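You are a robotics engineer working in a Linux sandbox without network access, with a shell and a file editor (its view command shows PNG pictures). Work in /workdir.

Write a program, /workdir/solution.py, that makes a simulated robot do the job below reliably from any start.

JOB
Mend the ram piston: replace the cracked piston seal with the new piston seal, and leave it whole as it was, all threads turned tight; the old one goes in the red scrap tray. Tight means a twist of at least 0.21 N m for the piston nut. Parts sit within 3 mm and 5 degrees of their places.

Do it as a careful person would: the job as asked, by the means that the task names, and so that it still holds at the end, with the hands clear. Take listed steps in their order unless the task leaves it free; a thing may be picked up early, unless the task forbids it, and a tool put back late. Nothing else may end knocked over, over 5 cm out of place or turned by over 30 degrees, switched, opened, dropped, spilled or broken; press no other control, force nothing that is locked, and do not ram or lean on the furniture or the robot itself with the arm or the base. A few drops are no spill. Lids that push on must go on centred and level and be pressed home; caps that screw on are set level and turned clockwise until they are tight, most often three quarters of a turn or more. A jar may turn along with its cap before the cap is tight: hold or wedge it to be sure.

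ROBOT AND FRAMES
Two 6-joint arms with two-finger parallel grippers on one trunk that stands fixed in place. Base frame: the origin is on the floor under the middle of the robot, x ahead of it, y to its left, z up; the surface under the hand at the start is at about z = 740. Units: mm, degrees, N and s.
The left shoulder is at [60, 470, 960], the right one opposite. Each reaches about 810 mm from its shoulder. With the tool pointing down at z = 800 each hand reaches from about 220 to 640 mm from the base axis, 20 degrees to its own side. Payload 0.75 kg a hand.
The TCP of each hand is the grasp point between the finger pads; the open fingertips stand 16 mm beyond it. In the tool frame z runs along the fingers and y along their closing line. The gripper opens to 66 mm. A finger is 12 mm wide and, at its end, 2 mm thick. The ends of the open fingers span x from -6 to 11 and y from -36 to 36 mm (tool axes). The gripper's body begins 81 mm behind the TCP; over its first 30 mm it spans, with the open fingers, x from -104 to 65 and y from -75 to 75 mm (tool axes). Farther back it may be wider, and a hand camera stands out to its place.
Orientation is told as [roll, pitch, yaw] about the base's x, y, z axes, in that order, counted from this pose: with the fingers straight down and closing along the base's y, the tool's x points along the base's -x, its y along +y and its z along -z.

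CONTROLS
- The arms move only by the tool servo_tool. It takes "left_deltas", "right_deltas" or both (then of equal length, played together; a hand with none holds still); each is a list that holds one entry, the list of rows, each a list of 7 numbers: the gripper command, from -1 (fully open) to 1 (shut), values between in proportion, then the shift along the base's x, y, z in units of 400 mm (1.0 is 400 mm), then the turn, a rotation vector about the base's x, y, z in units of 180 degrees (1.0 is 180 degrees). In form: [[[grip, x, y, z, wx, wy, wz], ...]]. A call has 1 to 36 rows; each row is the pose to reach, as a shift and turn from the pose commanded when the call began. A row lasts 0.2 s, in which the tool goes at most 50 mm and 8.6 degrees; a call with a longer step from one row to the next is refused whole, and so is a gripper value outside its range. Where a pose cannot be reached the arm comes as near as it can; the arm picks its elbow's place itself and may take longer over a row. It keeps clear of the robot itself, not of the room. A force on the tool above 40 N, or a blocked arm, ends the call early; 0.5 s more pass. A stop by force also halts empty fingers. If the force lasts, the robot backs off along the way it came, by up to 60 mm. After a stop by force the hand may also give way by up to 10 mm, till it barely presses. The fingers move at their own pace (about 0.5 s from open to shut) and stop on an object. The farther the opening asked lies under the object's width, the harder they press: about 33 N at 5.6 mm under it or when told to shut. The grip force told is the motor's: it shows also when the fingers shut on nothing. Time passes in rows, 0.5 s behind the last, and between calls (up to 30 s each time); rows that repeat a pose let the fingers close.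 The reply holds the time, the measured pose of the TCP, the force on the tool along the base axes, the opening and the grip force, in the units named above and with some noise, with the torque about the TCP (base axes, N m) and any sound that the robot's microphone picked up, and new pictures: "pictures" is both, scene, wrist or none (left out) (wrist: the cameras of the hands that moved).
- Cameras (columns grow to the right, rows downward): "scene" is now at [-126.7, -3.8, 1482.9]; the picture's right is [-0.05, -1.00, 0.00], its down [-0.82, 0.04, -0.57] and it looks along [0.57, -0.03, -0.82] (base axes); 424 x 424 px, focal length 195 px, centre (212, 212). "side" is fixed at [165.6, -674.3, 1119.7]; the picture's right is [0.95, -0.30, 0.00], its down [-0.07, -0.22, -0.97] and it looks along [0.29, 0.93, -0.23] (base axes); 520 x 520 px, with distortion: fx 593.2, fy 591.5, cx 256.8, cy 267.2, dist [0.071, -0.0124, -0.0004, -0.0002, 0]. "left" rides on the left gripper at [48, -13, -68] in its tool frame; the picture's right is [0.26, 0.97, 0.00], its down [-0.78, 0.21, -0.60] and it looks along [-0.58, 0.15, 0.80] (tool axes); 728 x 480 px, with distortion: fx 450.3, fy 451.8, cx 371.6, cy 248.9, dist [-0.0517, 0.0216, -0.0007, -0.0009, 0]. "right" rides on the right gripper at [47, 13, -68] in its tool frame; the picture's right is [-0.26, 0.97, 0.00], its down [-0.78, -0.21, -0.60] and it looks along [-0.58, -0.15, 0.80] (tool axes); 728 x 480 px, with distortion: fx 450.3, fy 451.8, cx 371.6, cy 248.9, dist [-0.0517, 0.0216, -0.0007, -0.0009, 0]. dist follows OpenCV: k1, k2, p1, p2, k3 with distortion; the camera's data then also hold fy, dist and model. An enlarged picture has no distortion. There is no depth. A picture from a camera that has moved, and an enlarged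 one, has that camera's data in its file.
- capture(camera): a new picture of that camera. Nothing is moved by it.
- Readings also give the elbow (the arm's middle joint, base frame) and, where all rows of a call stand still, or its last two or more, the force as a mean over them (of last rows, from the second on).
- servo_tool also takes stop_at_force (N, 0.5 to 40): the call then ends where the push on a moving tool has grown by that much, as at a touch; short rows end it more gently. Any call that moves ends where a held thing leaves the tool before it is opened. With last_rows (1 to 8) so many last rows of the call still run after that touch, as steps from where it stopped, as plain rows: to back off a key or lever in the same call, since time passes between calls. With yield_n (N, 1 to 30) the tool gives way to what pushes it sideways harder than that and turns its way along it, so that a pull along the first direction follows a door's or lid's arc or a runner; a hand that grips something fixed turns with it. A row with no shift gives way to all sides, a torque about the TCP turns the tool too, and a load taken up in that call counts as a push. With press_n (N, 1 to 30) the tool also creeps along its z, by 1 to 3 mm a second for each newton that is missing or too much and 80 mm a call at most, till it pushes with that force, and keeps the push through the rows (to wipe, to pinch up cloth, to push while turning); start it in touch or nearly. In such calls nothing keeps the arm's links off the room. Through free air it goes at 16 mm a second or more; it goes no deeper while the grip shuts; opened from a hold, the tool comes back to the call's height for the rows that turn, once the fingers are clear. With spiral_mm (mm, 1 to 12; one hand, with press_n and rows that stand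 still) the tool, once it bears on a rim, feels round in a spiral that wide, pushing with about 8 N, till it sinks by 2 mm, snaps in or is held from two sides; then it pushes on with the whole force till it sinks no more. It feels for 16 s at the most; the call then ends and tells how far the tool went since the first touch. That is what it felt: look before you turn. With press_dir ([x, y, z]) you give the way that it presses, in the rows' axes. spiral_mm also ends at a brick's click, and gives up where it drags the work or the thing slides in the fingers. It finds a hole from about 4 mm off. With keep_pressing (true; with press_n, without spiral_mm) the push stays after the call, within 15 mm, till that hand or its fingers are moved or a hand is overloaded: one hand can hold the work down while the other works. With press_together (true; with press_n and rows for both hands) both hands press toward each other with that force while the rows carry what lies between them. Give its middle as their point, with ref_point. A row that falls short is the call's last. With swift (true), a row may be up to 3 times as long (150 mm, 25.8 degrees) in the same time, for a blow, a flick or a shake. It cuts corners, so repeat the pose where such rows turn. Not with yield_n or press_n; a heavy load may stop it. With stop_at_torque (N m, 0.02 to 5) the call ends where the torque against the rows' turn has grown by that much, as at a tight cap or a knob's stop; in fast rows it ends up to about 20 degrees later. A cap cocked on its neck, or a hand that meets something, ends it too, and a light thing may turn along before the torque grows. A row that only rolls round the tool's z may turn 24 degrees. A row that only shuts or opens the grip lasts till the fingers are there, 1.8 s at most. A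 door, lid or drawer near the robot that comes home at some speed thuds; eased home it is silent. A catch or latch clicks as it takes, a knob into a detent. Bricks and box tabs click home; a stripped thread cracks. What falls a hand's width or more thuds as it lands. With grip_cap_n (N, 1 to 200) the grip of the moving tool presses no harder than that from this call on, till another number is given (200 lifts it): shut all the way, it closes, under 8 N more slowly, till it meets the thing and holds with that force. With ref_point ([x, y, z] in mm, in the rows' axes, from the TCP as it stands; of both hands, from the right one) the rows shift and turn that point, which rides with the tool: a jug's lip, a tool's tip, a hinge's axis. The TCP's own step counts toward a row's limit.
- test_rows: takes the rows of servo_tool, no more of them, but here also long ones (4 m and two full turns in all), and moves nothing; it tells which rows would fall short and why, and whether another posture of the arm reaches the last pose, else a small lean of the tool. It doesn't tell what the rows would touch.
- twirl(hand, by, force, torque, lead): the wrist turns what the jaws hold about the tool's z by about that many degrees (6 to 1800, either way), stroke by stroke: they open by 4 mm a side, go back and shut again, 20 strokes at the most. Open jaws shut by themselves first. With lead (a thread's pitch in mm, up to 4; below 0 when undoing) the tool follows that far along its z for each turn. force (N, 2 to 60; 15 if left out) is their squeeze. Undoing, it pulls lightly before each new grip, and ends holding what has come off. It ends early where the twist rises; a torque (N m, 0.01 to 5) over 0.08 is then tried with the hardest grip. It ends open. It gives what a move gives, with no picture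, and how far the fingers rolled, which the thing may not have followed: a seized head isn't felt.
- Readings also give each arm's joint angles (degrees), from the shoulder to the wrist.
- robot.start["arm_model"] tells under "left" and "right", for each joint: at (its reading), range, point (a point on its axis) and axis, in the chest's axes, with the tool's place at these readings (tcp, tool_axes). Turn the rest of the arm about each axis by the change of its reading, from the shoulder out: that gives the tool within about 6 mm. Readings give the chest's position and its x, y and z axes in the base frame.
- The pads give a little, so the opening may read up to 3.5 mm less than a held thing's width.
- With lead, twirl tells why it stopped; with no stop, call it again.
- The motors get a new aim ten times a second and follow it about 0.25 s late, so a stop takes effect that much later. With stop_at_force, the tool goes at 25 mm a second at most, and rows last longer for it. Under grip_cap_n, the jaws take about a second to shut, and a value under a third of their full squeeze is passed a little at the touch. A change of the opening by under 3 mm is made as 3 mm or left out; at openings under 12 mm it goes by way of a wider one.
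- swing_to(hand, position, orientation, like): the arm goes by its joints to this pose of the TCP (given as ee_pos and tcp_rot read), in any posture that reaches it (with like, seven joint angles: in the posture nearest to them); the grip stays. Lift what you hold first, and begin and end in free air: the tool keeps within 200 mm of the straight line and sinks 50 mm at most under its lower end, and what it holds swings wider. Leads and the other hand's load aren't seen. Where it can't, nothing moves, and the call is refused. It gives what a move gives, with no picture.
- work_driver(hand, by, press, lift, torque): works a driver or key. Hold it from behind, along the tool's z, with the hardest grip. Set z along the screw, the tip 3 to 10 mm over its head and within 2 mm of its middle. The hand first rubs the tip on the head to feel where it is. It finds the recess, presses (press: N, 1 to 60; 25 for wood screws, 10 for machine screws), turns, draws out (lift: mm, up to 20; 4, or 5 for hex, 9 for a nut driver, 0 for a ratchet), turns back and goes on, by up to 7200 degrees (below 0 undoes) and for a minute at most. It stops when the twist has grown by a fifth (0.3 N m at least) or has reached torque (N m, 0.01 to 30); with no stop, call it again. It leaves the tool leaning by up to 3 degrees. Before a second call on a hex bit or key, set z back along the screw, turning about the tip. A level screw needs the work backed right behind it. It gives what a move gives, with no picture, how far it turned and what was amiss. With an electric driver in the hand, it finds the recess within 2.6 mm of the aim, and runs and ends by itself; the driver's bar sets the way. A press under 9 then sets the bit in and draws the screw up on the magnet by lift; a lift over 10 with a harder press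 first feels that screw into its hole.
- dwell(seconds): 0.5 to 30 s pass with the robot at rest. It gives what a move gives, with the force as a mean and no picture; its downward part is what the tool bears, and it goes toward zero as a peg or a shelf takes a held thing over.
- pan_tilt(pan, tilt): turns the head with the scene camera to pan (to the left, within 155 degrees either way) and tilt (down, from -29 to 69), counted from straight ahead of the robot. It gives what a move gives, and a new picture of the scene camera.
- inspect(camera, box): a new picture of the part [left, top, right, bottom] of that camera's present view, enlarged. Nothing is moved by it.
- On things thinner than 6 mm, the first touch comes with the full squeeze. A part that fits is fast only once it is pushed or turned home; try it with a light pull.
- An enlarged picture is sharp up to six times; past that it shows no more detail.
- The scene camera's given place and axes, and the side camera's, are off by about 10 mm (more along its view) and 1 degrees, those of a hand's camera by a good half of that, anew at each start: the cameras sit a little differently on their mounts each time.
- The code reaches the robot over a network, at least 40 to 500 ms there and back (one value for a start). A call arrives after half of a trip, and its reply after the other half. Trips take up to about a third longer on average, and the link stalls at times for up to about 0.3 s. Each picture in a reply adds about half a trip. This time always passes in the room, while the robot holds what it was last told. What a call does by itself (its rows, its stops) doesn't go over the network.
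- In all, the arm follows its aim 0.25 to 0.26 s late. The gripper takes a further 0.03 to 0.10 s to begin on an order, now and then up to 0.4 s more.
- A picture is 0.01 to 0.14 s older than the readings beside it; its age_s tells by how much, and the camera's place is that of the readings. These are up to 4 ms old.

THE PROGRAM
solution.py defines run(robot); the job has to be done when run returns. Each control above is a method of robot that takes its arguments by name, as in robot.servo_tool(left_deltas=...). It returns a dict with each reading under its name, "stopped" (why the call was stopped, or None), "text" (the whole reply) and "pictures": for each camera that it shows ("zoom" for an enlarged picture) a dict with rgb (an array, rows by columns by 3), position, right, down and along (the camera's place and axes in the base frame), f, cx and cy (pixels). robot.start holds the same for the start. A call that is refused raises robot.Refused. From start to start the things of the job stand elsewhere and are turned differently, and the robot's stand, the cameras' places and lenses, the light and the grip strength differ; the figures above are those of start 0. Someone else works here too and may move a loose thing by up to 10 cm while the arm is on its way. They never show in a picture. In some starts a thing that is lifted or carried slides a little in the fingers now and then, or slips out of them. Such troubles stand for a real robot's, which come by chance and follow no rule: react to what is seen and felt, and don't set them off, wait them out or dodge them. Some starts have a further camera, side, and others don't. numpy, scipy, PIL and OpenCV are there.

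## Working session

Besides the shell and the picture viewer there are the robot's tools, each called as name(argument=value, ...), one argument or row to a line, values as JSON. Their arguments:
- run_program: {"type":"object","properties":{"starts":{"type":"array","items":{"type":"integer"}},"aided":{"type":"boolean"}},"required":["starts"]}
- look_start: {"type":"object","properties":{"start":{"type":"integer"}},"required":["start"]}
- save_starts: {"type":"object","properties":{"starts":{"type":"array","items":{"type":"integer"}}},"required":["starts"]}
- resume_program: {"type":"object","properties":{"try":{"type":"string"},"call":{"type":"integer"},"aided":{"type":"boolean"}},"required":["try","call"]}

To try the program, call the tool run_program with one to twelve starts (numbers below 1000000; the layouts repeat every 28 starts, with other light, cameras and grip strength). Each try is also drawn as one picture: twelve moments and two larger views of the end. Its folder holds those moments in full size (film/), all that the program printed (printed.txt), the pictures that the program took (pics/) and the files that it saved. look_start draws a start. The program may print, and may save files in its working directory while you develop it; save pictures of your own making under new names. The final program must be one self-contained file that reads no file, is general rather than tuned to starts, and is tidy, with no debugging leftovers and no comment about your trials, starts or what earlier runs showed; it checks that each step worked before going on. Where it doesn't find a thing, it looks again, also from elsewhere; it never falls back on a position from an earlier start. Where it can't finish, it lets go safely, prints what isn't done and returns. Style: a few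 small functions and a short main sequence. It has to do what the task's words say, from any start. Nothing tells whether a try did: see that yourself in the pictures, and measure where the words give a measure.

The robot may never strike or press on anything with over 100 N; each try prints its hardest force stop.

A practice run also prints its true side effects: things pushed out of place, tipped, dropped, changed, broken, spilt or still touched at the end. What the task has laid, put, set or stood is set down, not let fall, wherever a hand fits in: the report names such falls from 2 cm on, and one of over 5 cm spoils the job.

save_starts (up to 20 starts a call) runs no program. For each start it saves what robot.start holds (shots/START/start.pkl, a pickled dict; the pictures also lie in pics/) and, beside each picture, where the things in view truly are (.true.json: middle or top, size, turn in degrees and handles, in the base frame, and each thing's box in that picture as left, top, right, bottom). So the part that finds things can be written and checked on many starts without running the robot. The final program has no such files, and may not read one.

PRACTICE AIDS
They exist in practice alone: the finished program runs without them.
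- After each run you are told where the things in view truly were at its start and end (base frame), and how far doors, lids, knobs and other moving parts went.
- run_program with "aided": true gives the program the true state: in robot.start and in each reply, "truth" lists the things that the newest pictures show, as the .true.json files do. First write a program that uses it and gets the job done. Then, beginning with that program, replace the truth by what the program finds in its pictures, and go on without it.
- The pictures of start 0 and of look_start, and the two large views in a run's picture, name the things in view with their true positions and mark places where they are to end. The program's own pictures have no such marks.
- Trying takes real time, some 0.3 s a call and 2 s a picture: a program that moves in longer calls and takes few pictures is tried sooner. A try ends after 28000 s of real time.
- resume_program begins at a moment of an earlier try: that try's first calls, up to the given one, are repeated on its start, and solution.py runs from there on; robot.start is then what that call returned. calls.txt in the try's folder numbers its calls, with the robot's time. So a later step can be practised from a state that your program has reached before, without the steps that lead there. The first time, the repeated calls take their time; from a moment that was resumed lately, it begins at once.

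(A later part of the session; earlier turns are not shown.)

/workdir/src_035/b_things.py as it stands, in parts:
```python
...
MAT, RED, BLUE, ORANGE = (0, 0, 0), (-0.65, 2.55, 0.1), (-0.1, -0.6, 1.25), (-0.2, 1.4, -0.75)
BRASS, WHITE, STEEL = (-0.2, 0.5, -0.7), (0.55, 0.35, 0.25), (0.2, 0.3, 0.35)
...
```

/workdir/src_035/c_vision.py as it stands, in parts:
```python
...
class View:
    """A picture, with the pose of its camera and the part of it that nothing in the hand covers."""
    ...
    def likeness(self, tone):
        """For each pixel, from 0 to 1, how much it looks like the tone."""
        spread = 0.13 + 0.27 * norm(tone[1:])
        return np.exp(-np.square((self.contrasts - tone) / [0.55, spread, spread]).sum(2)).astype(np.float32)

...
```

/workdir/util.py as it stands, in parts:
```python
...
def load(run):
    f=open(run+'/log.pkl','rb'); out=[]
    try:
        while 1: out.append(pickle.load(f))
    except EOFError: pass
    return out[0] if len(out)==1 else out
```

```bash
cd /workdir; grep -v '^$' runs/036_start216/printed.txt | awk '/screw_on/,0' | cut -c1-170 | grep -v "search" | tail -70
```

```text
>> #658 t 1050 screw_on piston nut
>> #658 t 1050 mount piston nut
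KEEP k0658 #658 t 1049.9
>> #658 t 1050 take_aim piston nut
    #663 fit piston nut on left q 0.89 [462.5 128.2 934.3] [-0.2 -1.  -0.5] moved [0.9 0.6 0.6] tilt 1.0
    #663 fit ram on table q 0.59 [460.7 129.  741.6] [-0.1 -0.   2.3] moved [ 0.5 -0.  -0.7] tilt 0.1
      truth []
>> #663 t 1059 thread piston nut
    #671 l settle(8) miss [ 0.5 -1.   0.1 -0.2 -0.1  0. ] [463.4 129.9 938.8] [ 0.3  0.6 -0. ] F [0.3, 0.2, -0.2] Tz 0.02 w 29.0
    #677 l feel_in(14) miss [ 0.8 -0.6  4.3 -0.3 -0.4  0. ] [463.  129.6 929.7] [ 0.7  1.3 -0. ] F [-3.1, 2.9, -0.5] Tz 0.03 w 29.0
    #687 l push(10) -4.3 -> 1.2 [463.7 129.3 926.6] [ 0.7  1.4 -0. ] F [6.8, -5.6, 15.9] Tz -0.01 w 29.0
    #689 l jaws(1) 66.0 [463.6 128.3 927. ] [0.4 1.4 0.1] F [0.2, -0.4, -0.9] Tz 0.04 w 66.0
    #691 fit piston nut on ram q 0.86 [460.6 129.6 907.5] [-0.8  1.7  0.2] moved [ 0.2  0.  -0.4] tilt 1.9
      truth []
    #692 l roll(1) -20.0 [465.  130.7 959.8] [  0.2  -0.  -19.7] F [0.1, -0.6, -1.9] Tz 0.06 w 66.0
    #693 l jaws(1) 50.0 [464.6 130.2 960. ] [  0.1   0.  -20. ] F [1.7, -1.8, -0.2] Tz 0.07 w 49.8
    #694 l roll(1) 140.2 [465.2 128.5 961. ] [ -0.3   0.2 119.7] F [4.5, -3.8, -0.1] Tz -0.06 w 49.8
    #696 l settle(2) miss [-0.3  0.   0.5  0.2  0.1 -0.1] [460.9 129.3 928.6] [ -0.2   0.1 120.3] F [2.1, -1.2, -0.5] Tz -0.08 w 49.8
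    #697 l jaws(1) 0.0 [460.4 129.8 929. ] [  0.1   0.1 120.3] F [0.0, 1.5, 0.4] Tz -0.01 w 29.0
    #701 l push(4) -4.0 -> 3.8 [460.2 129.6 928.8] [ -0.3   0.1 120.2] F [-1.8, 1.0, 4.5] Tz 0.01 w 29.0
    #702 l roll(1) -120.0 [460.6 129.4 928.3] [-0.1 -0.3  1. ] F [-2.5, 1.6, 1.8] Tz 0.05 w 29.0
    #703 l roll(1) -120.0 [460.7 129.6 927.9] [   0.3   -0.5 -119.3] F [6.1, -5.3, 7.6] Tz 0.09 w 29.0
    #704 l roll(1) -91.9 [460.6 129.7 927.4] [ -0.6   0.3 148.7] F [1.4, 0.0, 4.8] Tz 0.07 w 29.0
    #706 l jaws(1) 50.0 [459.7 130.4 927.3] [ -0.5   0.3 148.5] F [1.2, -1.1, -0.5] Tz -0.02 w 50.2
    #708 l roll(2) 299.9 [460.2 129.8 929.1] [-0.7 -0.2 87.9] F [4.0, -2.8, 0.1] Tz -0.05 w 50.2
    #710 l settle(2) miss [-0.4  0.6  0.3  0.  -0.  -0.2] [461.  128.7 927.2] [ 0.   0.  88.6] F [-0.4, 0.2, -0.6] Tz -0.05 w 50.2
    #711 l jaws(1) 0.0 [460.7 128.6 927.2] [ 0.   0.  88.5] F [-0.6, 1.7, -0.2] Tz 0.01 w 29.0
    #712 l push(1) -4.0 -> 3.9 [460.8 128.6 927.1] [-0.1 -0.  88.5] F [3.9, -4.4, 6.0] Tz -0.01 w 29.0
    #713 l roll(1) -120.0 [459.9 129.9 926.6] [  0.2   0.1 -31. ] F [-5.2, 4.1, 0.4] Tz 0.08 w 29.0
    #714 l roll(1) -120.0 [461.8 130.2 926.3] [   0.6   -0.2 -150.9] F [4.9, -3.6, 5.1] Tz 0.1 w 29.0
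    #715 l roll(1) -60.2 [461.5 129.1 926.3] [ -0.5   0.2 148.5] F [-4.8, 3.8, -0.2] Tz 0.1 w 29.0
    #717 l jaws(1) 50.0 [461.8 129.  926.2] [ -0.6   0.2 148.4] F [3.1, -3.3, 0.6] Tz 0.04 w 50.2
    #719 l roll(2) 299.9 [461.  129.1 925.8] [-0.4 -0.  87.7] F [-0.2, 1.2, -1.6] Tz -0.07 w 50.2
    #720 l jaws(1) 0.0 [460.7 129.2 925.8] [-0.4 -0.  88.1] F [0.4, -0.9, 0.1] Tz 0.04 w 29.0
    #721 l push(1) -4.0 -> 3.9 [460.8 129.2 925.7] [-0.4 -0.  88.1] F [2.8, -1.5, 4.8] Tz -0.01 w 29.0
    #722 l roll(1) -120.0 [460.3 129.7 925.2] [ -0.1  -0.4 -31.1] F [-0.1, 1.1, 1.7] Tz 0.08 w 29.0
    #723 l roll(1) -120.0 [460.9 129.6 924.4] [   0.5   -0.5 -151.3] F [4.0, -2.9, 4.2] Tz 0.09 w 29.0
    #724 l roll(1) -60.0 [460.8 129.3 924.2] [ -0.6   0.5 148.9] F [-3.0, 2.3, 1.0] Tz 0.07 w 29.0
    #726 l jaws(1) 50.0 [460.7 129.4 924.3] [ -0.6   0.5 149.2] F [-0.9, 1.7, -0.4] Tz -0.04 w 50.2
    #728 l roll(2) 300.0 [461.5 129.  924.7] [-0.9  0.1 88.9] F [3.5, -3.5, 0.6] Tz -0.04 w 50.2
    #729 l jaws(1) 0.0 [460.6 128.7 924.7] [-0.7 -0.  89.2] F [-2.2, 2.5, -0.4] Tz -0.1 w 29.0
    #730 l push(1) -4.0 -> 3.9 [460.7 128.7 924.6] [-0.8 -0.  89.2] F [3.9, -4.4, 6.7] Tz 0.03 w 29.0
    #731 l roll(1) -120.0 [459.9 129.9 924. ] [ -0.2  -0.4 -30. ] F [-0.1, 0.0, 4.3] Tz 0.12 w 29.0
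    #732 l roll(1) -120.0 [461.2 129.9 923.3] [   0.8   -1.  -150.1] F [1.2, 0.0, 1.0] Tz 0.08 w 29.0
    #733 l roll(1) -61.0 [461.1 129.3 923.3] [ -1.    0.9 149. ] F [-4.1, 3.6, 0.0] Tz 0.05 w 29.0
    #735 l jaws(1) 50.0 [461.1 129.3 923.3] [ -1.    0.9 149.1] F [3.6, -2.0, 0.3] Tz -0.07 w 50.2
    #737 l roll(2) 299.8 [460.6 130.6 922.7] [-0.8  0.1 88.7] F [1.9, -0.7, -0.3] Tz -0.04 w 50.2
    #739 l settle(2) miss [ 0.1 -0.7 -1.1  0.  -0.  -0.3] [460.5 130.  924.5] [ 0.   0.  89.2] F [-5.9, 4.4, -1.0] Tz -0.02 w 50.2
    #740 l jaws(1) 0.0 [460.9 129.8 924.8] [-0.1 -0.  89.2] F [0.1, 0.6, 2.4] Tz -0.02 w 29.0
    #742 l push(2) -4.0 -> 3.9 [460.9 129.8 924.7] [-0.4 -0.  89.2] F [1.3, -0.5, 10.4] Tz -0.03 w 29.0
    #743 l roll(1) -120.0 [461.  129.6 924.3] [ -0.1  -0.3 -29.8] F [-1.3, 2.1, 6.0] Tz 0.1 w 29.0
   !! #744 stopped in row 13 (left hand): the torque grew by the amount asked; the commanded pose is now the measured one []
    #744 l roll(1) -120.0 [460.6 129.8 923.6] [   0.2   -0.3 -143.9] F [2.0, -1.6, 2.9] Tz -0.53 w 29.0
    #745 l roll(1) -3.0 [460.6 129.8 923.6] [   0.2   -0.5 -144.1] F [3.3, -4.7, 4.7] Tz 0.49 w 29.0
    #746 l roll(1) -3.0 [460.6 130.  923.6] [   0.2   -0.4 -146.9] F [-1.6, 0.6, -0.7] Tz 0.67 w 29.0
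    #748 l jaws(1) 50.0 [460.8 129.8 923.6] [   0.2   -0.5 -145.6] F [1.3, 0.4, 0.4] Tz -0.06 w 50.2
    #749 l jaws(1) 66.0 [461.7 129.  923.6] [   0.4   -0.7 -145.6] F [2.8, -3.0, 1.3] Tz -0.04 w 66.0
    #750 l roll(1) 106.1 [461.8 129.3 923.6] [ -0.1  -0.6 -39.8] F [2.5, -1.3, -0.1] Tz -0.05 w 66.0
    #752 fit piston nut on ram q 0.78 [460.7 129.7 901.4] [-0.5  1.2 35.2] moved [-0.6 -0.2 -1.4] tilt 1.3
      truth []
>> #752 t 1210 clear_hands 
cpu 55.277001452
```

```bash
cd /workdir; grep -v '^$' runs/036_start214/printed.txt | awk '/take piston body/,0' | cut -c1-170 | grep -v "KEEP" | awk 'NR<34 || /build_up/{p=1} /draw_seal/{p=0} p' | head -100
```

```text
>> #200 t 362 take piston body
    #203 l settle(1) miss [-1.4  1.3  2.2  0.1  0.3  0.3] [466.7 186.4 916.6] [-0.1 -0.3 -0.3] F [4.0, -3.1, -1.0] Tz -0.05 w 65.9
    #204 fit piston body on ram q 0.87 [461.1 187.4 823. ] [-0.2  0.6  1.3] moved [-0.7 -0.3 -0.8] tilt 0.6
    #208 l settle(4) miss [ 0.3 -0.7  0.1 -0.1 -0.2 -0. ] [464.3 188.1 883.7] [0.1 0.2 0. ] F [-4.3, 3.8, -1.3] Tz -0.03 w 65.9
    #209 l jaws(1) 0.0 [464.7 187.9 883.8] [ 0.1 -0.   0. ] F [-3.3, 1.3, 0.0] Tz 0.01 w 33.5
>> #209 t 379 lift_off piston body
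   !! #215 stopped in row 4 (left hand): the held thing left the tool; the commanded pose is now the measured one []
piston body: stopped in row 4 (left hand): the held thing left the tool; the commanded pose is now the measured one; trying again
>> #215 t 390 recover piston body
    #217 l jaws(1) 66.0 [466.7 186.1 938.8] [-0.6 -1.2 -0.2] F [-2.0, 0.4, 0.3] Tz -0.01 w 65.9
>> #217 t 393 take piston body
    #219 fit piston body on ram q 0.88 [461.2 187.8 823.2] [-0.2  0.5  1.4] moved [-0.7  0.2 -0.5] tilt 0.6
    #223 l settle(4) miss [ 0.2  0.   1.2 -0.1 -0.1  0.2] [464.5 187.8 882.6] [ 0.1  0.1 -0.2] F [0.6, -0.5, -1.9] Tz 0.04 w 65.9
    #224 l jaws(1) 0.0 [464.6 188.2 882.4] [0.2 0.1 0. ] F [2.8, -2.7, 0.8] Tz 0.02 w 33.5
>> #224 t 404 lift_off piston body
    #234 l push(10) 99.0 -> -0.6 [463.9 188.2 982. ] [ 0.1 -0.1 -0.1] F [-4.8, 2.9, -6.0] Tz 0.06 w 33.5
>> #234 t 422 stand_between_hands piston body
    #238 l settle(1) miss [-1.4 -0.5 -2.9  0.6  0.5 -0.1] [401.6 117.7 834.4] [-0.6 -0.5  0.1] F [-1.5, 1.5, -3.8] Tz -0.01 w 33.5
    #240 l settle(1) miss [-0.7 -0.7  1.7 -0.4 -0.2 -0.4] [314.1  21.2 809.8] [0.4 0.2 0.4] F [-3.2, 4.6, -3.0] Tz -0.06 w 33.5
    #247 l push(7) -30.0 -> 15.9 [315.1  19.3 795.7] [-0.   0.1  0.4] F [-1.1, 2.5, 4.1] Tz -0.01 w 33.5
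    #249 l jaws(1) 66.0 [315.9  17.4 796.7] [-0.4  0.   0.5] F [-1.8, 4.3, -1.2] Tz 0.02 w 65.6
    #252 l settle(1) miss [-0.6 -1.5 -0.3 -0.2 -0.1 -0.4] [312.3 108.5 788.1] [-34.9 -35.  -84.6] F [-0.1, 0.2, -2.6] Tz 0.01 w 65.6
    #253 search [310.7  18.1 756.3] 0.26
    #253 fit piston body on table q 0.71 [302.6  -6.1 754.6] [-6.5  3.1  2.5] moved [ -9.1 -24.2  15.3] tilt 7.2
    #255 l settle(2) miss [-0.9  0.   0.  -0.   0.2  0.2] [305.5  37.3 772.3] [-35.1 -35.3 -85.2] F [0.2, 0.5, 0.1] Tz -0.08 w 65.6
    #256 search [307.6  -1.5 742.3] 0.23
    #256 fit piston body on table q 0.75 [306.6  -1.2 743.3] [-1.1 -0.7  3.3] moved [1.9 0.3 2. ] tilt 1.3
    #257 l settle(1) miss [-0.3 -0.4 -0.8 -0.   0.2  0.4] [306.5  14.6 766. ] [-35.1 -35.2 -85.4] F [-0.3, 0.2, 1.1] Tz 0.04 w 65.6
    #258 search [256.2  -0.7 707.6] 0.19
    #258 fit piston body on table q 0.68 [306.8  -0.7 742.7] [ 0.8 -0.   1.9] moved [0.6 0.  0.1] tilt 0.8
    #265 l settle(7) miss [ 0.9  0.4 -0.6  0.3  0.2  0.3] [305.9   7.5 764. ] [-35.4 -35.5 -85.3] F [1.6, -3.1, -2.6] Tz -0.04 w 65.6
    #266 l jaws(1) 0.0 [306.3   7.6 763.9] [-35.2 -35.5 -85.2] F [1.4, -2.0, 0.0] Tz 0.0 w 48.6
    #277 l push(11) -10.0 -> 8.8 [307.8   6.2 762.7] [-35.5 -35.7 -85. ] F [-1.0, 0.6, 25.0] Tz 0.12 w 48.6
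    #279 r settle(1) miss [-1.6 -1.4 -0.2 -0.1  0.   0.3] [313.3 -68.6 814.1] [ 41.3 -41.5  82.6] F [-0.3, -1.1, 0.3] Tz 0.0 w 65.9
    #280 search [309.7  18.1 736.3] 0.41
    #280 fit piston body on table q 0.68 [308.    9.5 742. ] [1.8 2.  2.3] moved [-3.7 -8.6  2.8] tilt 2.7
    #281 r settle(1) miss [ 1.   0.9  3.2  0.   0.1 -0.3] [309.6 -31.8 793.5] [ 41.4 -41.3  83.3] F [-0.4, -1.8, -1.5] Tz 0.04 w 65.9
    #282 search [309.6   7.3 739.5] 0.44
    #282 fit piston body on table q 0.64 [309.1   6.1 740.9] [0.2 0.1 2.3] moved [-1.5 -1.2  1.4] tilt 0.2
    #283 r settle(1) miss [ 0.2 -0.5 -0.6 -0.1 -0.2  0.2] [308.9  -7.8 790.2] [ 41.4 -41.3  82.7] F [-0.9, -1.1, 0.0] Tz 0.0 w 65.9
    #284 search [309.1   5.9 740.8] 0.36
    #284 fit piston body on table q 0.56 [308.5   6.7 741.3] [ 0.3 -0.1  2.8] moved [-0.6  0.8  0.5] tilt 0.3
    #286 r settle(2) miss [-0.4 -0.8 -0.5 -0.2  0.2  0.3] [308.9  -1.  788.4] [ 41.2 -41.8  82.6] F [0.6, 0.3, -1.4] Tz 0.09 w 65.9
    #287 r jaws(1) 0.0 [308.6  -0.7 788.5] [ 41.1 -41.7  82.7] F [0.6, -1.8, -1.0] Tz 0.09 w 49.7
    #304 r push(17) 38.5 -> -6.1 [309.7   5.2 833.1] [ 43.2 -43.4  82.6] F [-0.9, 0.0, -1.1] Tz -0.04 w 49.7
    #307 l jaws(1) 66.0 [309.7   7.8 761.8] [-35.4 -35.3 -85. ] F [1.4, -2.8, -2.6] Tz -0.05 w 65.6
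    #311 l settle(2) miss [-1.  -0.5  0.4 -0.1  0.2 -0.1] [ 401.   330.5 1019.6] [ 0.1 -0.2  0.1] F [0.8, -0.7, 0.9] Tz -0.01 w 65.6
    #314 fit scrap tray on table q 0.79 [ 466.7 -115.5  735. ] [-0.1 -1.  -0.5] moved [ 2.7 -3.5 -4.3] tilt 1.0
    #316 r settle(2) miss [ 0.7 -1.3 -1.4 -0.1  0.2 -0. ] [ 465.5 -114.4  826.7] [ -0.  -25.3   0.1] F [0.4, -0.9, 0.6] Tz 0.02 w 49.1
    #328 r push(12) -65.0 -> 3.6 [ 460.2 -109.9  765.3] [  1.1 -24.6  -0.3] F [-2.1, -1.8, 1.2] Tz 0.02 w 48.9
    #330 r jaws(1) 58.0 [ 459.9 -109.   764.8] [  1.4 -24.5  -0.3] F [1.8, 1.5, 0.8] Tz 0.07 w 57.8
>> #330 t 606 lies_in_tray cracked seal
    #333 r settle(1) miss [-1.  -1.2 -0.6  0.1  0.1  0.4] [ 397.7 -114.3  900.6] [-0.1 -0.1 -0.4] F [3.2, 1.9, -0.8] Tz -0.02 w 57.8
    #334 fit scrap tray on table q 0.75 [ 467.8 -114.9  735.1] [ 0.1 -0.9 -0.4] moved [1.  0.6 0. ] tilt 0.9
    #334 search [ 467.7 -118.9  739.1] 0.79
      truth []
    #335 r jaws(1) 66.0 [ 397.2 -114.7  901.1] [-0.1 -0.  -0.1] F [-1.1, -1.0, -1.4] Tz -0.1 w 65.9
    #337 r settle(1) miss [ 1.2 -0.7 -0.4 -0.1 -0.2 -0.3] [ 398.8 -269.3 1020.4] [0.1 0.2 0.3] F [2.2, 1.3, -0.8] Tz -0.11 w 65.9
>> #337 t 619 build_up 
>> #337 t 619 bring piston body
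>> #337 t 619 take piston body
    #339 l settle(1) miss [-1.3  2.4 -1.1  0.6 -0.  -0.3] [316.5  15.7 835.4] [-0.6  0.   0.3] F [2.0, -3.6, -0.3] Tz 0.01 w 65.6
    #340 fit piston body on table q 0.00 [311.7  18.1 739.3] [0.  0.  1.9] moved [0. 0. 0.] tilt 0.0
    #340 fit piston body on table q 0.00 [311.7  18.1 739.3] [0.  0.  1.9] moved [0. 0. 0.] tilt 0.0
    #342 fit piston body on table q 0.00 [311.7  18.1 739.3] [0.  0.  1.9] moved [0. 0. 0.] tilt 0.0
    #342 fit piston body on table q 0.00 [311.7  18.1 739.3] [0.  0.  1.9] moved [0. 0. 0.] tilt 0.0
    #344 l settle(1) miss [-0.7  1.   3.3  0.  -0.   0.3] [315.9  27.1 831. ] [-0.   0.  -0.3] F [0.9, -1.6, 0.1] Tz -0.07 w 65.6
    #345 fit piston body on table q 0.00 [311.7  18.1 739.3] [0.  0.  1.9] moved [0. 0. 0.] tilt 0.0
    #345 fit piston body on table q 0.00 [311.7  18.1 739.3] [0.  0.  1.9] moved [0. 0. 0.] tilt 0.0
    #347 search [296.    4.  739.3] 0.52
    #350 l settle(1) miss [-0.3 -0.6  3.  -0.2 -0.   0.2] [299.8   4.6 831.3] [ 0.2  0.  -0.2] F [-0.6, 2.7, -0.7] Tz 0.0 w 65.6
    #351 fit piston body on table q 0.00 [296.    4.  739.3] [0. 0. 0.] moved [0. 0. 0.] tilt 0.0
    #351 fit piston body on table q 0.00 [296.    4.  739.3] [0. 0. 0.] moved [0. 0. 0.] tilt 0.0
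    #353 fit piston body on table q 0.61 [313.6  19.4 735. ] [-0.1  1.3 -1.5] moved [17.6 15.4 -4.3] tilt 1.3
    #355 l settle(1) miss [-1.7 -0.1  0.2  0.2  0.3 -0. ] [318.8  29.5 829.8] [-0.2 -0.3  0. ] F [3.3, -3.2, -0.3] Tz 0.04 w 65.6
    #356 fit piston body on table q 0.00 [313.6  19.4 735. ] [ 0.   0.  -1.5] moved [0. 0. 0.] tilt 0.0
    #356 fit piston body on table q 0.00 [313.6  19.4 735. ] [ 0.   0.  -1.5] moved [0. 0. 0.] tilt 0.0
    #359 search [296.   36.  739.3] 0.13
    #359 fit piston body on table q 0.82 [295.4   4.4 740.1] [-0.7  0.9  0.2] moved [ -0.6 -31.6   0.8] tilt 1.1
    #361 l settle(1) miss [-0.2  0.5  0.4  0.1  0.1 -0. ] [ 400.2  329.5 1019.6] [-0.1 -0.1  0. ] F [2.2, -1.2, 1.2] Tz 0.02 w 65.6
    #363 l settle(1) miss [-0.4 -0.4  1.9  0.   0.  -0.1] [299.3   4.8 833.2] [-0.  -0.   0.1] F [-0.3, 0.5, -0.1] Tz 0.02 w 65.6
    #364 fit piston body on table q 0.00 [295.4   4.4 740.1] [0.  0.  0.2] moved [0. 0. 0.] tilt 0.0
    #364 fit piston body on table q 0.00 [295.4   4.4 740.1] [0.  0.  0.2] moved [0. 0. 0.] tilt 0.0
    #366 fit piston body on table q 0.60 [313.8  19.3 735.2] [ 0.1  1.5 -1. ] moved [18.3 14.9 -4.9] tilt 1.5
    #368 l settle(1) miss [ 0.5 -1.6  1.6 -0.4 -0.   0. ] [316.8  30.9 828.6] [ 0.4  0.  -0. ] F [-0.2, 1.0, -0.5] Tz 0.05 w 65.6
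    #369 fit piston body on table q 0.00 [313.8  19.3 735.2] [ 0.  0. -1.] moved [0. 0. 0.] tilt 0.0
    #369 fit piston body on table q 0.00 [313.8  19.3 735.2] [ 0.  0. -1.] moved [0. 0. 0.] tilt 0.0
    #371 search [588.  264.  739.3] 0.09
    #371 fit piston body on table q 0.00 [588.  264.  739.3] [0. 0. 0.] moved [0. 0. 0.] tilt 0.0
    #371 fit piston body on table q 0.00 [588.  264.  739.3] [0. 0. 0.] moved [0. 0. 0.] tilt 0.0
    #373 search [576.   -8.  739.3] 0.12
    #373 fit piston body on table q 0.00 [576.   -8.  739.3] [0. 0. 0.] moved [0. 0. 0.] tilt 0.0
    #373 fit piston body on table q 0.00 [576.   -8.  739.3] [0. 0. 0.] moved [0. 0. 0.] tilt 0.0
    #374 search [192.  296.  739.3] 0.04
    #374 fit piston body on table q 0.00 [192.  296.  739.3] [0. 0. 0.] moved [0. 0. 0.] tilt 0.0
    #374 fit piston body on table q 0.27 [147.3 364.2 769.6] [ 48.1  64.6 -63.4] moved [-44.7  68.2  30.3] tilt 75.5
    #376 search [552.  -40.  739.3] 0.12
    #376 fit piston body on table q 0.00 [552.  -40.  739.3] [0. 0. 0.] moved [0. 0. 0.] tilt 0.0
    #376 fit piston body on table q 0.00 [552.  -40.  739.3] [0. 0. 0.] moved [0. 0. 0.] tilt 0.0
    #377 search [368.  580.  739.3] 0.04
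```

```bash
cd /workdir; for s in 215 216 217 220 222; do echo == $s; grep -v '^$' runs/036_start$s/printed.txt | grep -B200 -m1 "new seal: it sat askew" | awk '/>> .* take new seal/{b=""} {b=b"\n"$0} END{print b}' | cut -c1-170 | grep -E "fit|jaws|push" | head -7; done; echo; grep -v '^$' runs/036_start222/printed.txt | grep -B16 -m1 "!! #289" | cut -c1-170
```

```text
== 215
    #367 fit new seal on table q 0.85 [583.9 423.6 737.7] [-0.9  1.1 -0.4] moved [-0.1 -0.4 -1.8] tilt 1.5
    #370 l jaws(1) 0.0 [584.8 423.1 758.2] [ -0.  -12.4   0.2] F [-4.4, 0.5, 0.2] Tz -0.05 w 47.9
    #372 l push(2) 20.0 -> -1.9 [586.5 423.  780.1] [ -0.  -12.6   0.1] F [0.3, -0.7, -0.8] Tz 0.04 w 47.9
    #381 l push(5) -30.0 -> 12.0 [502.9 419.9 763.9] [-0.2 -0.6 -0. ] F [1.0, 1.0, 8.2] Tz -0.01 w 47.9
    #383 l jaws(1) 66.0 [503.3 419.7 764. ] [-0.3 -0.8 -0.1] F [1.9, -0.6, -0.8] Tz -0.01 w 66.0
== 216
    #385 fit new seal on table q 0.83 [572.3 193.4 739.7] [-0.7  1.7 -0.7] moved [ 4.3 -6.6  0.1] tilt 1.8
    #392 l jaws(1) 0.0 [571.4 193.9 762.2] [ -1.6 -11.5 -15.3] F [-2.4, 1.2, 0.1] Tz -0.04 w 49.5
    #394 l push(2) 20.0 -> -1.5 [573.3 194.  783.7] [ -1.5 -12.  -15.2] F [3.2, -2.6, -2.3] Tz -0.03 w 49.5
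    #406 l push(8) -30.0 -> 9.2 [500.7 430.5 760.6] [0.1 0.4 0. ] F [-2.8, 0.5, 10.2] Tz 0.04 w 49.2
    #408 l jaws(1) 66.0 [501.1 430.3 760.8] [0.1 0.3 0. ] F [-1.0, 0.6, 0.3] Tz 0.09 w 66.0
== 217
    #370 fit new seal on table q 0.80 [521.2 293.3 739.4] [-0.7  1.4  0. ] moved [ 1.2 -6.7 -0.8] tilt 1.6
    #373 l jaws(1) 0.0 [522.7 293.7 761. ] [ -1.4 -12.1 -15.1] F [-2.3, 1.5, 0.6] Tz 0.03 w 47.9
    #375 l push(2) 20.0 -> -1.7 [525.9 292.5 782.7] [ -1.6 -12.6 -14.9] F [0.6, 0.1, -1.3] Tz 0.01 w 47.9
    #387 l push(8) -30.0 -> 10.2 [505.4 400.8 762.9] [-0.1 -0.3  0.1] F [0.7, -0.3, 7.1] Tz 0.03 w 47.9
    #389 l jaws(1) 66.0 [505.6 401.1 763.1] [ 0.  -0.4  0.1] F [1.2, -0.4, -0.7] Tz 0.07 w 66.0
== 220
    #381 fit new seal on table q 0.87 [526.2 377.5 738.2] [ 0.1  1.2 -0.2] moved [ 6.2  1.5 -2. ] tilt 1.2
    #386 l jaws(1) 0.0 [527.  378.5 759.6] [ -0.  -12.1   0.2] F [0.5, -0.3, 0.0] Tz 0.02 w 48.3
    #388 l push(2) 20.0 -> 0.0 [526.6 378.4 779.6] [ -0. -12.  -0.] F [2.4, 0.2, -1.5] Tz 0.06 w 48.3
    #401 l push(9) -30.0 -> 8.4 [465.5 400.1 759.3] [-0.1 -0.4 -0. ] F [-0.8, -0.7, 10.9] Tz -0.04 w 48.0
    #403 l jaws(1) 66.0 [465.3 400.  759.3] [-0.2 -0.3 -0. ] F [1.3, 0.5, -0.3] Tz 0.03 w 66.0
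== 222
    #452 fit new seal on table q 0.84 [531.2  11.4 738. ] [-0.9  0.9  0.2] moved [ 3.2  3.4 -3.9] tilt 1.2
    #456 l jaws(1) 0.0 [525.3  12.5 759.9] [  0.3 -33.7   0.2] F [0.2, 0.9, 0.6] Tz 0.08 w 48.2
    #459 l push(3) 20.0 -> -1.9 [526.5  11.  781.8] [ -0.4 -34.1  -0.1] F [4.9, -7.1, -3.5] Tz 0.01 w 48.2
    #473 l push(9) -30.0 -> 11.4 [381.3  10.8 772. ] [ 0.3 -5.7 -0.1] F [1.6, -3.4, 9.8] Tz 0.02 w 48.2
    #475 l jaws(1) 66.0 [381.9   9.8 772.3] [-0.3 -5.9 -0. ] F [3.1, -4.5, -0.1] Tz 0.03 w 65.9

    #255 search [323.5  17.2 745. ] 0.54
    #255 fit piston body on table q 0.70 [322.9  17.2 744.3] [0.4 0.  4.3] moved [-1.6  0.   0.3] tilt 0.4
    #258 l settle(3) miss [-0.4 -0.7  0.8 -0.  -0.2  0. ] [323.3  26.6 764.1] [-35.3 -35.  -84.9] F [-0.3, 0.5, -0.9] Tz 0.01 w 65.5
    #259 l jaws(1) 0.0 [324.2  26.  764.4] [-35.1 -35.1 -84.9] F [0.1, -0.1, -0.1] Tz -0.08 w 48.2
    #269 l push(10) -10.0 -> 8.4 [325.9  23.7 762.8] [-35.3 -35.6 -84.9] F [-2.1, 1.8, 23.0] Tz 0.26 w 47.5
    #271 r settle(1) miss [-0.  -0.8  1.2 -0.2 -0.2  0.2] [312.8 -70.7 815.3] [ 41.6 -41.4  82.6] F [-0.3, -2.2, 0.7] Tz 0.05 w 65.9
    #272 search [280.8  16.7 721.9] 0.40
    #272 fit piston body on table q 0.76 [281.7  16.7 720.8] [-2.9 -2.6  5.9] moved [-31.1  -0.  -21.1] tilt 3.9
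    #274 r settle(2) miss [ 1.2  0.9  1.7  0.4  0.2 -0.5] [276.1 -18.  782.1] [ 41.1 -41.1  83.6] F [-0.8, -1.8, -0.4] Tz 0.15 w 65.9
    #275 search [281.3  21.1 732.7] 0.55
    #275 fit piston body on table q 0.74 [283.9  25.6 730.4] [ 0.1 -0.3  6.1] moved [6.6 4.6 3.7] tilt 0.3
    #278 r settle(3) miss [ 0.2  0.1  1.3  0.1  0.2 -0.3] [283.5  11.2 777.7] [ 41.2 -41.3  83.3] F [-1.6, -0.6, -1.5] Tz 0.03 w 65.9
    #279 search [288.7  25.5 729.2] 0.54
    #279 fit piston body on table q 0.66 [288.8  25.2 730.2] [ 0.2 -0.4  6.9] moved [ 5.2 -0.3 -0. ] tilt 0.4
    #281 r settle(2) miss [ 0.4  0.1  0.7  0.2 -0.2 -0.2] [288.1  16.7 776.1] [ 41.4 -41.   83.1] F [-1.6, -2.2, 0.0] Tz -0.04 w 65.9
    #282 r jaws(1) 0.0 [288.9  17.4 776.7] [ 41.3 -41.4  82.8] F [-0.7, -0.3, -0.5] Tz -0.12 w 48.6
   !! #289 stopped in row 6 (left hand): the force on the tool passed its limit at 40 N (the readings are from after the stop); the commanded pose is now the measured one
```

```bash
cd /workdir; python3 - <<'E'
import pickle,glob,numpy as np,util,cv2
exec(''.join(open(p).read() for p in sorted(glob.glob('src/*.py'))))
np.set_printoptions(precision=2,suppress=True,linewidth=200)
L=util.load('runs/036_start222')
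for i in range(281,291):
    n,k,o=L[i]
    print(i,list(k)[0],len(list(k.values())[0][0]),'L',o['left_ee_pos'],o['left_ft_force'],o['left_torque'],'R',o['right_ee_pos'],o['right_ft_force'],o['right_torque'],o['right_width'])
L=util.load('runs/036_start214')
ims=[]
for i in (253,340,351):
    v=View(L[i][2]['pictures']['left']); ims.append(np.hstack([v.rgb,(255*np.dstack([v.likeness(ORANGE),v.likeness(WHITE),v.likeness(MAT)])).astype(np.uint8)]))
cv2.imwrite('t.png',np.vstack(ims)[...,::-1])
E
```

```text
281 right_deltas 4 L [325.9, 23.7, 762.8] [-1.9, 0.5, 22.5] [-0.12, -0.11, 0.23] R [288.1, 16.7, 776.1] [-1.6, -2.2, 0.0] [-0.02, -0.04, -0.04] 65.9
282 right_deltas 3 L [325.9, 23.7, 762.7] [-1.7, 0.4, 22.7] [-0.11, -0.1, 0.25] R [288.9, 17.4, 776.7] [-0.7, -0.3, -0.5] [-0.12, 0.01, -0.12] 48.6
283 right_deltas 6 L [325.9, 23.7, 762.8] [-0.9, 0.5, 22.5] [-0.12, -0.03, 0.13] R [288.9, 16.7, 776.7] [-0.2, 1.3, -2.6] [0.11, 0.03, 0.08] 48.6
284 right_deltas 5 L [325.9, 23.7, 762.8] [-1.8, 2.0, 23.1] [-0.07, -0.1, 0.26] R [289.0, 17.2, 777.6] [1.9, 2.2, -2.8] [0.01, -0.13, 0.14] 48.6
285 right_deltas 6 L [326.0, 23.9, 762.8] [-1.5, 1.0, 23.3] [-0.01, 0.06, 0.1] R [289.3, 16.6, 777.8] [1.1, 1.0, -3.8] [0.04, 0.07, 0.08] 48.6
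286 right_deltas 5 L [325.9, 23.9, 762.8] [-1.3, 0.8, 23.6] [-0.04, 0.04, 0.08] R [289.3, 17.1, 778.2] [0.1, -0.4, -3.6] [-0.07, -0.13, 0.01] 48.6
287 right_deltas 6 L [325.9, 23.9, 762.8] [-2.3, 1.5, 23.7] [0.0, -0.05, 0.21] R [289.5, 17.1, 778.8] [1.1, 0.9, -6.3] [-0.02, -0.09, -0.07] 48.6
288 right_deltas 5 L [325.9, 23.9, 762.8] [-1.6, 1.1, 22.3] [0.01, -0.09, 0.16] R [289.5, 17.7, 780.3] [1.4, 2.6, -6.3] [-0.07, -0.17, -0.08] 48.6
289 right_deltas 6 L [326.1, 23.9, 763.3] [0.8, -0.1, -0.4] [0.05, 0.02, -0.01] R [289.9, 17.8, 783.0] [-0.1, -1.2, 1.5] [0.11, 0.09, 0.06] 48.2
290 right_deltas 3 L [326.1, 23.9, 763.3] [0.1, 0.0, 0.7] [0.06, 0.01, -0.03] R [289.9, 17.8, 783.0] [-0.1, -0.5, 1.2] [0.04, 0.05, 0.06] 48.2
```

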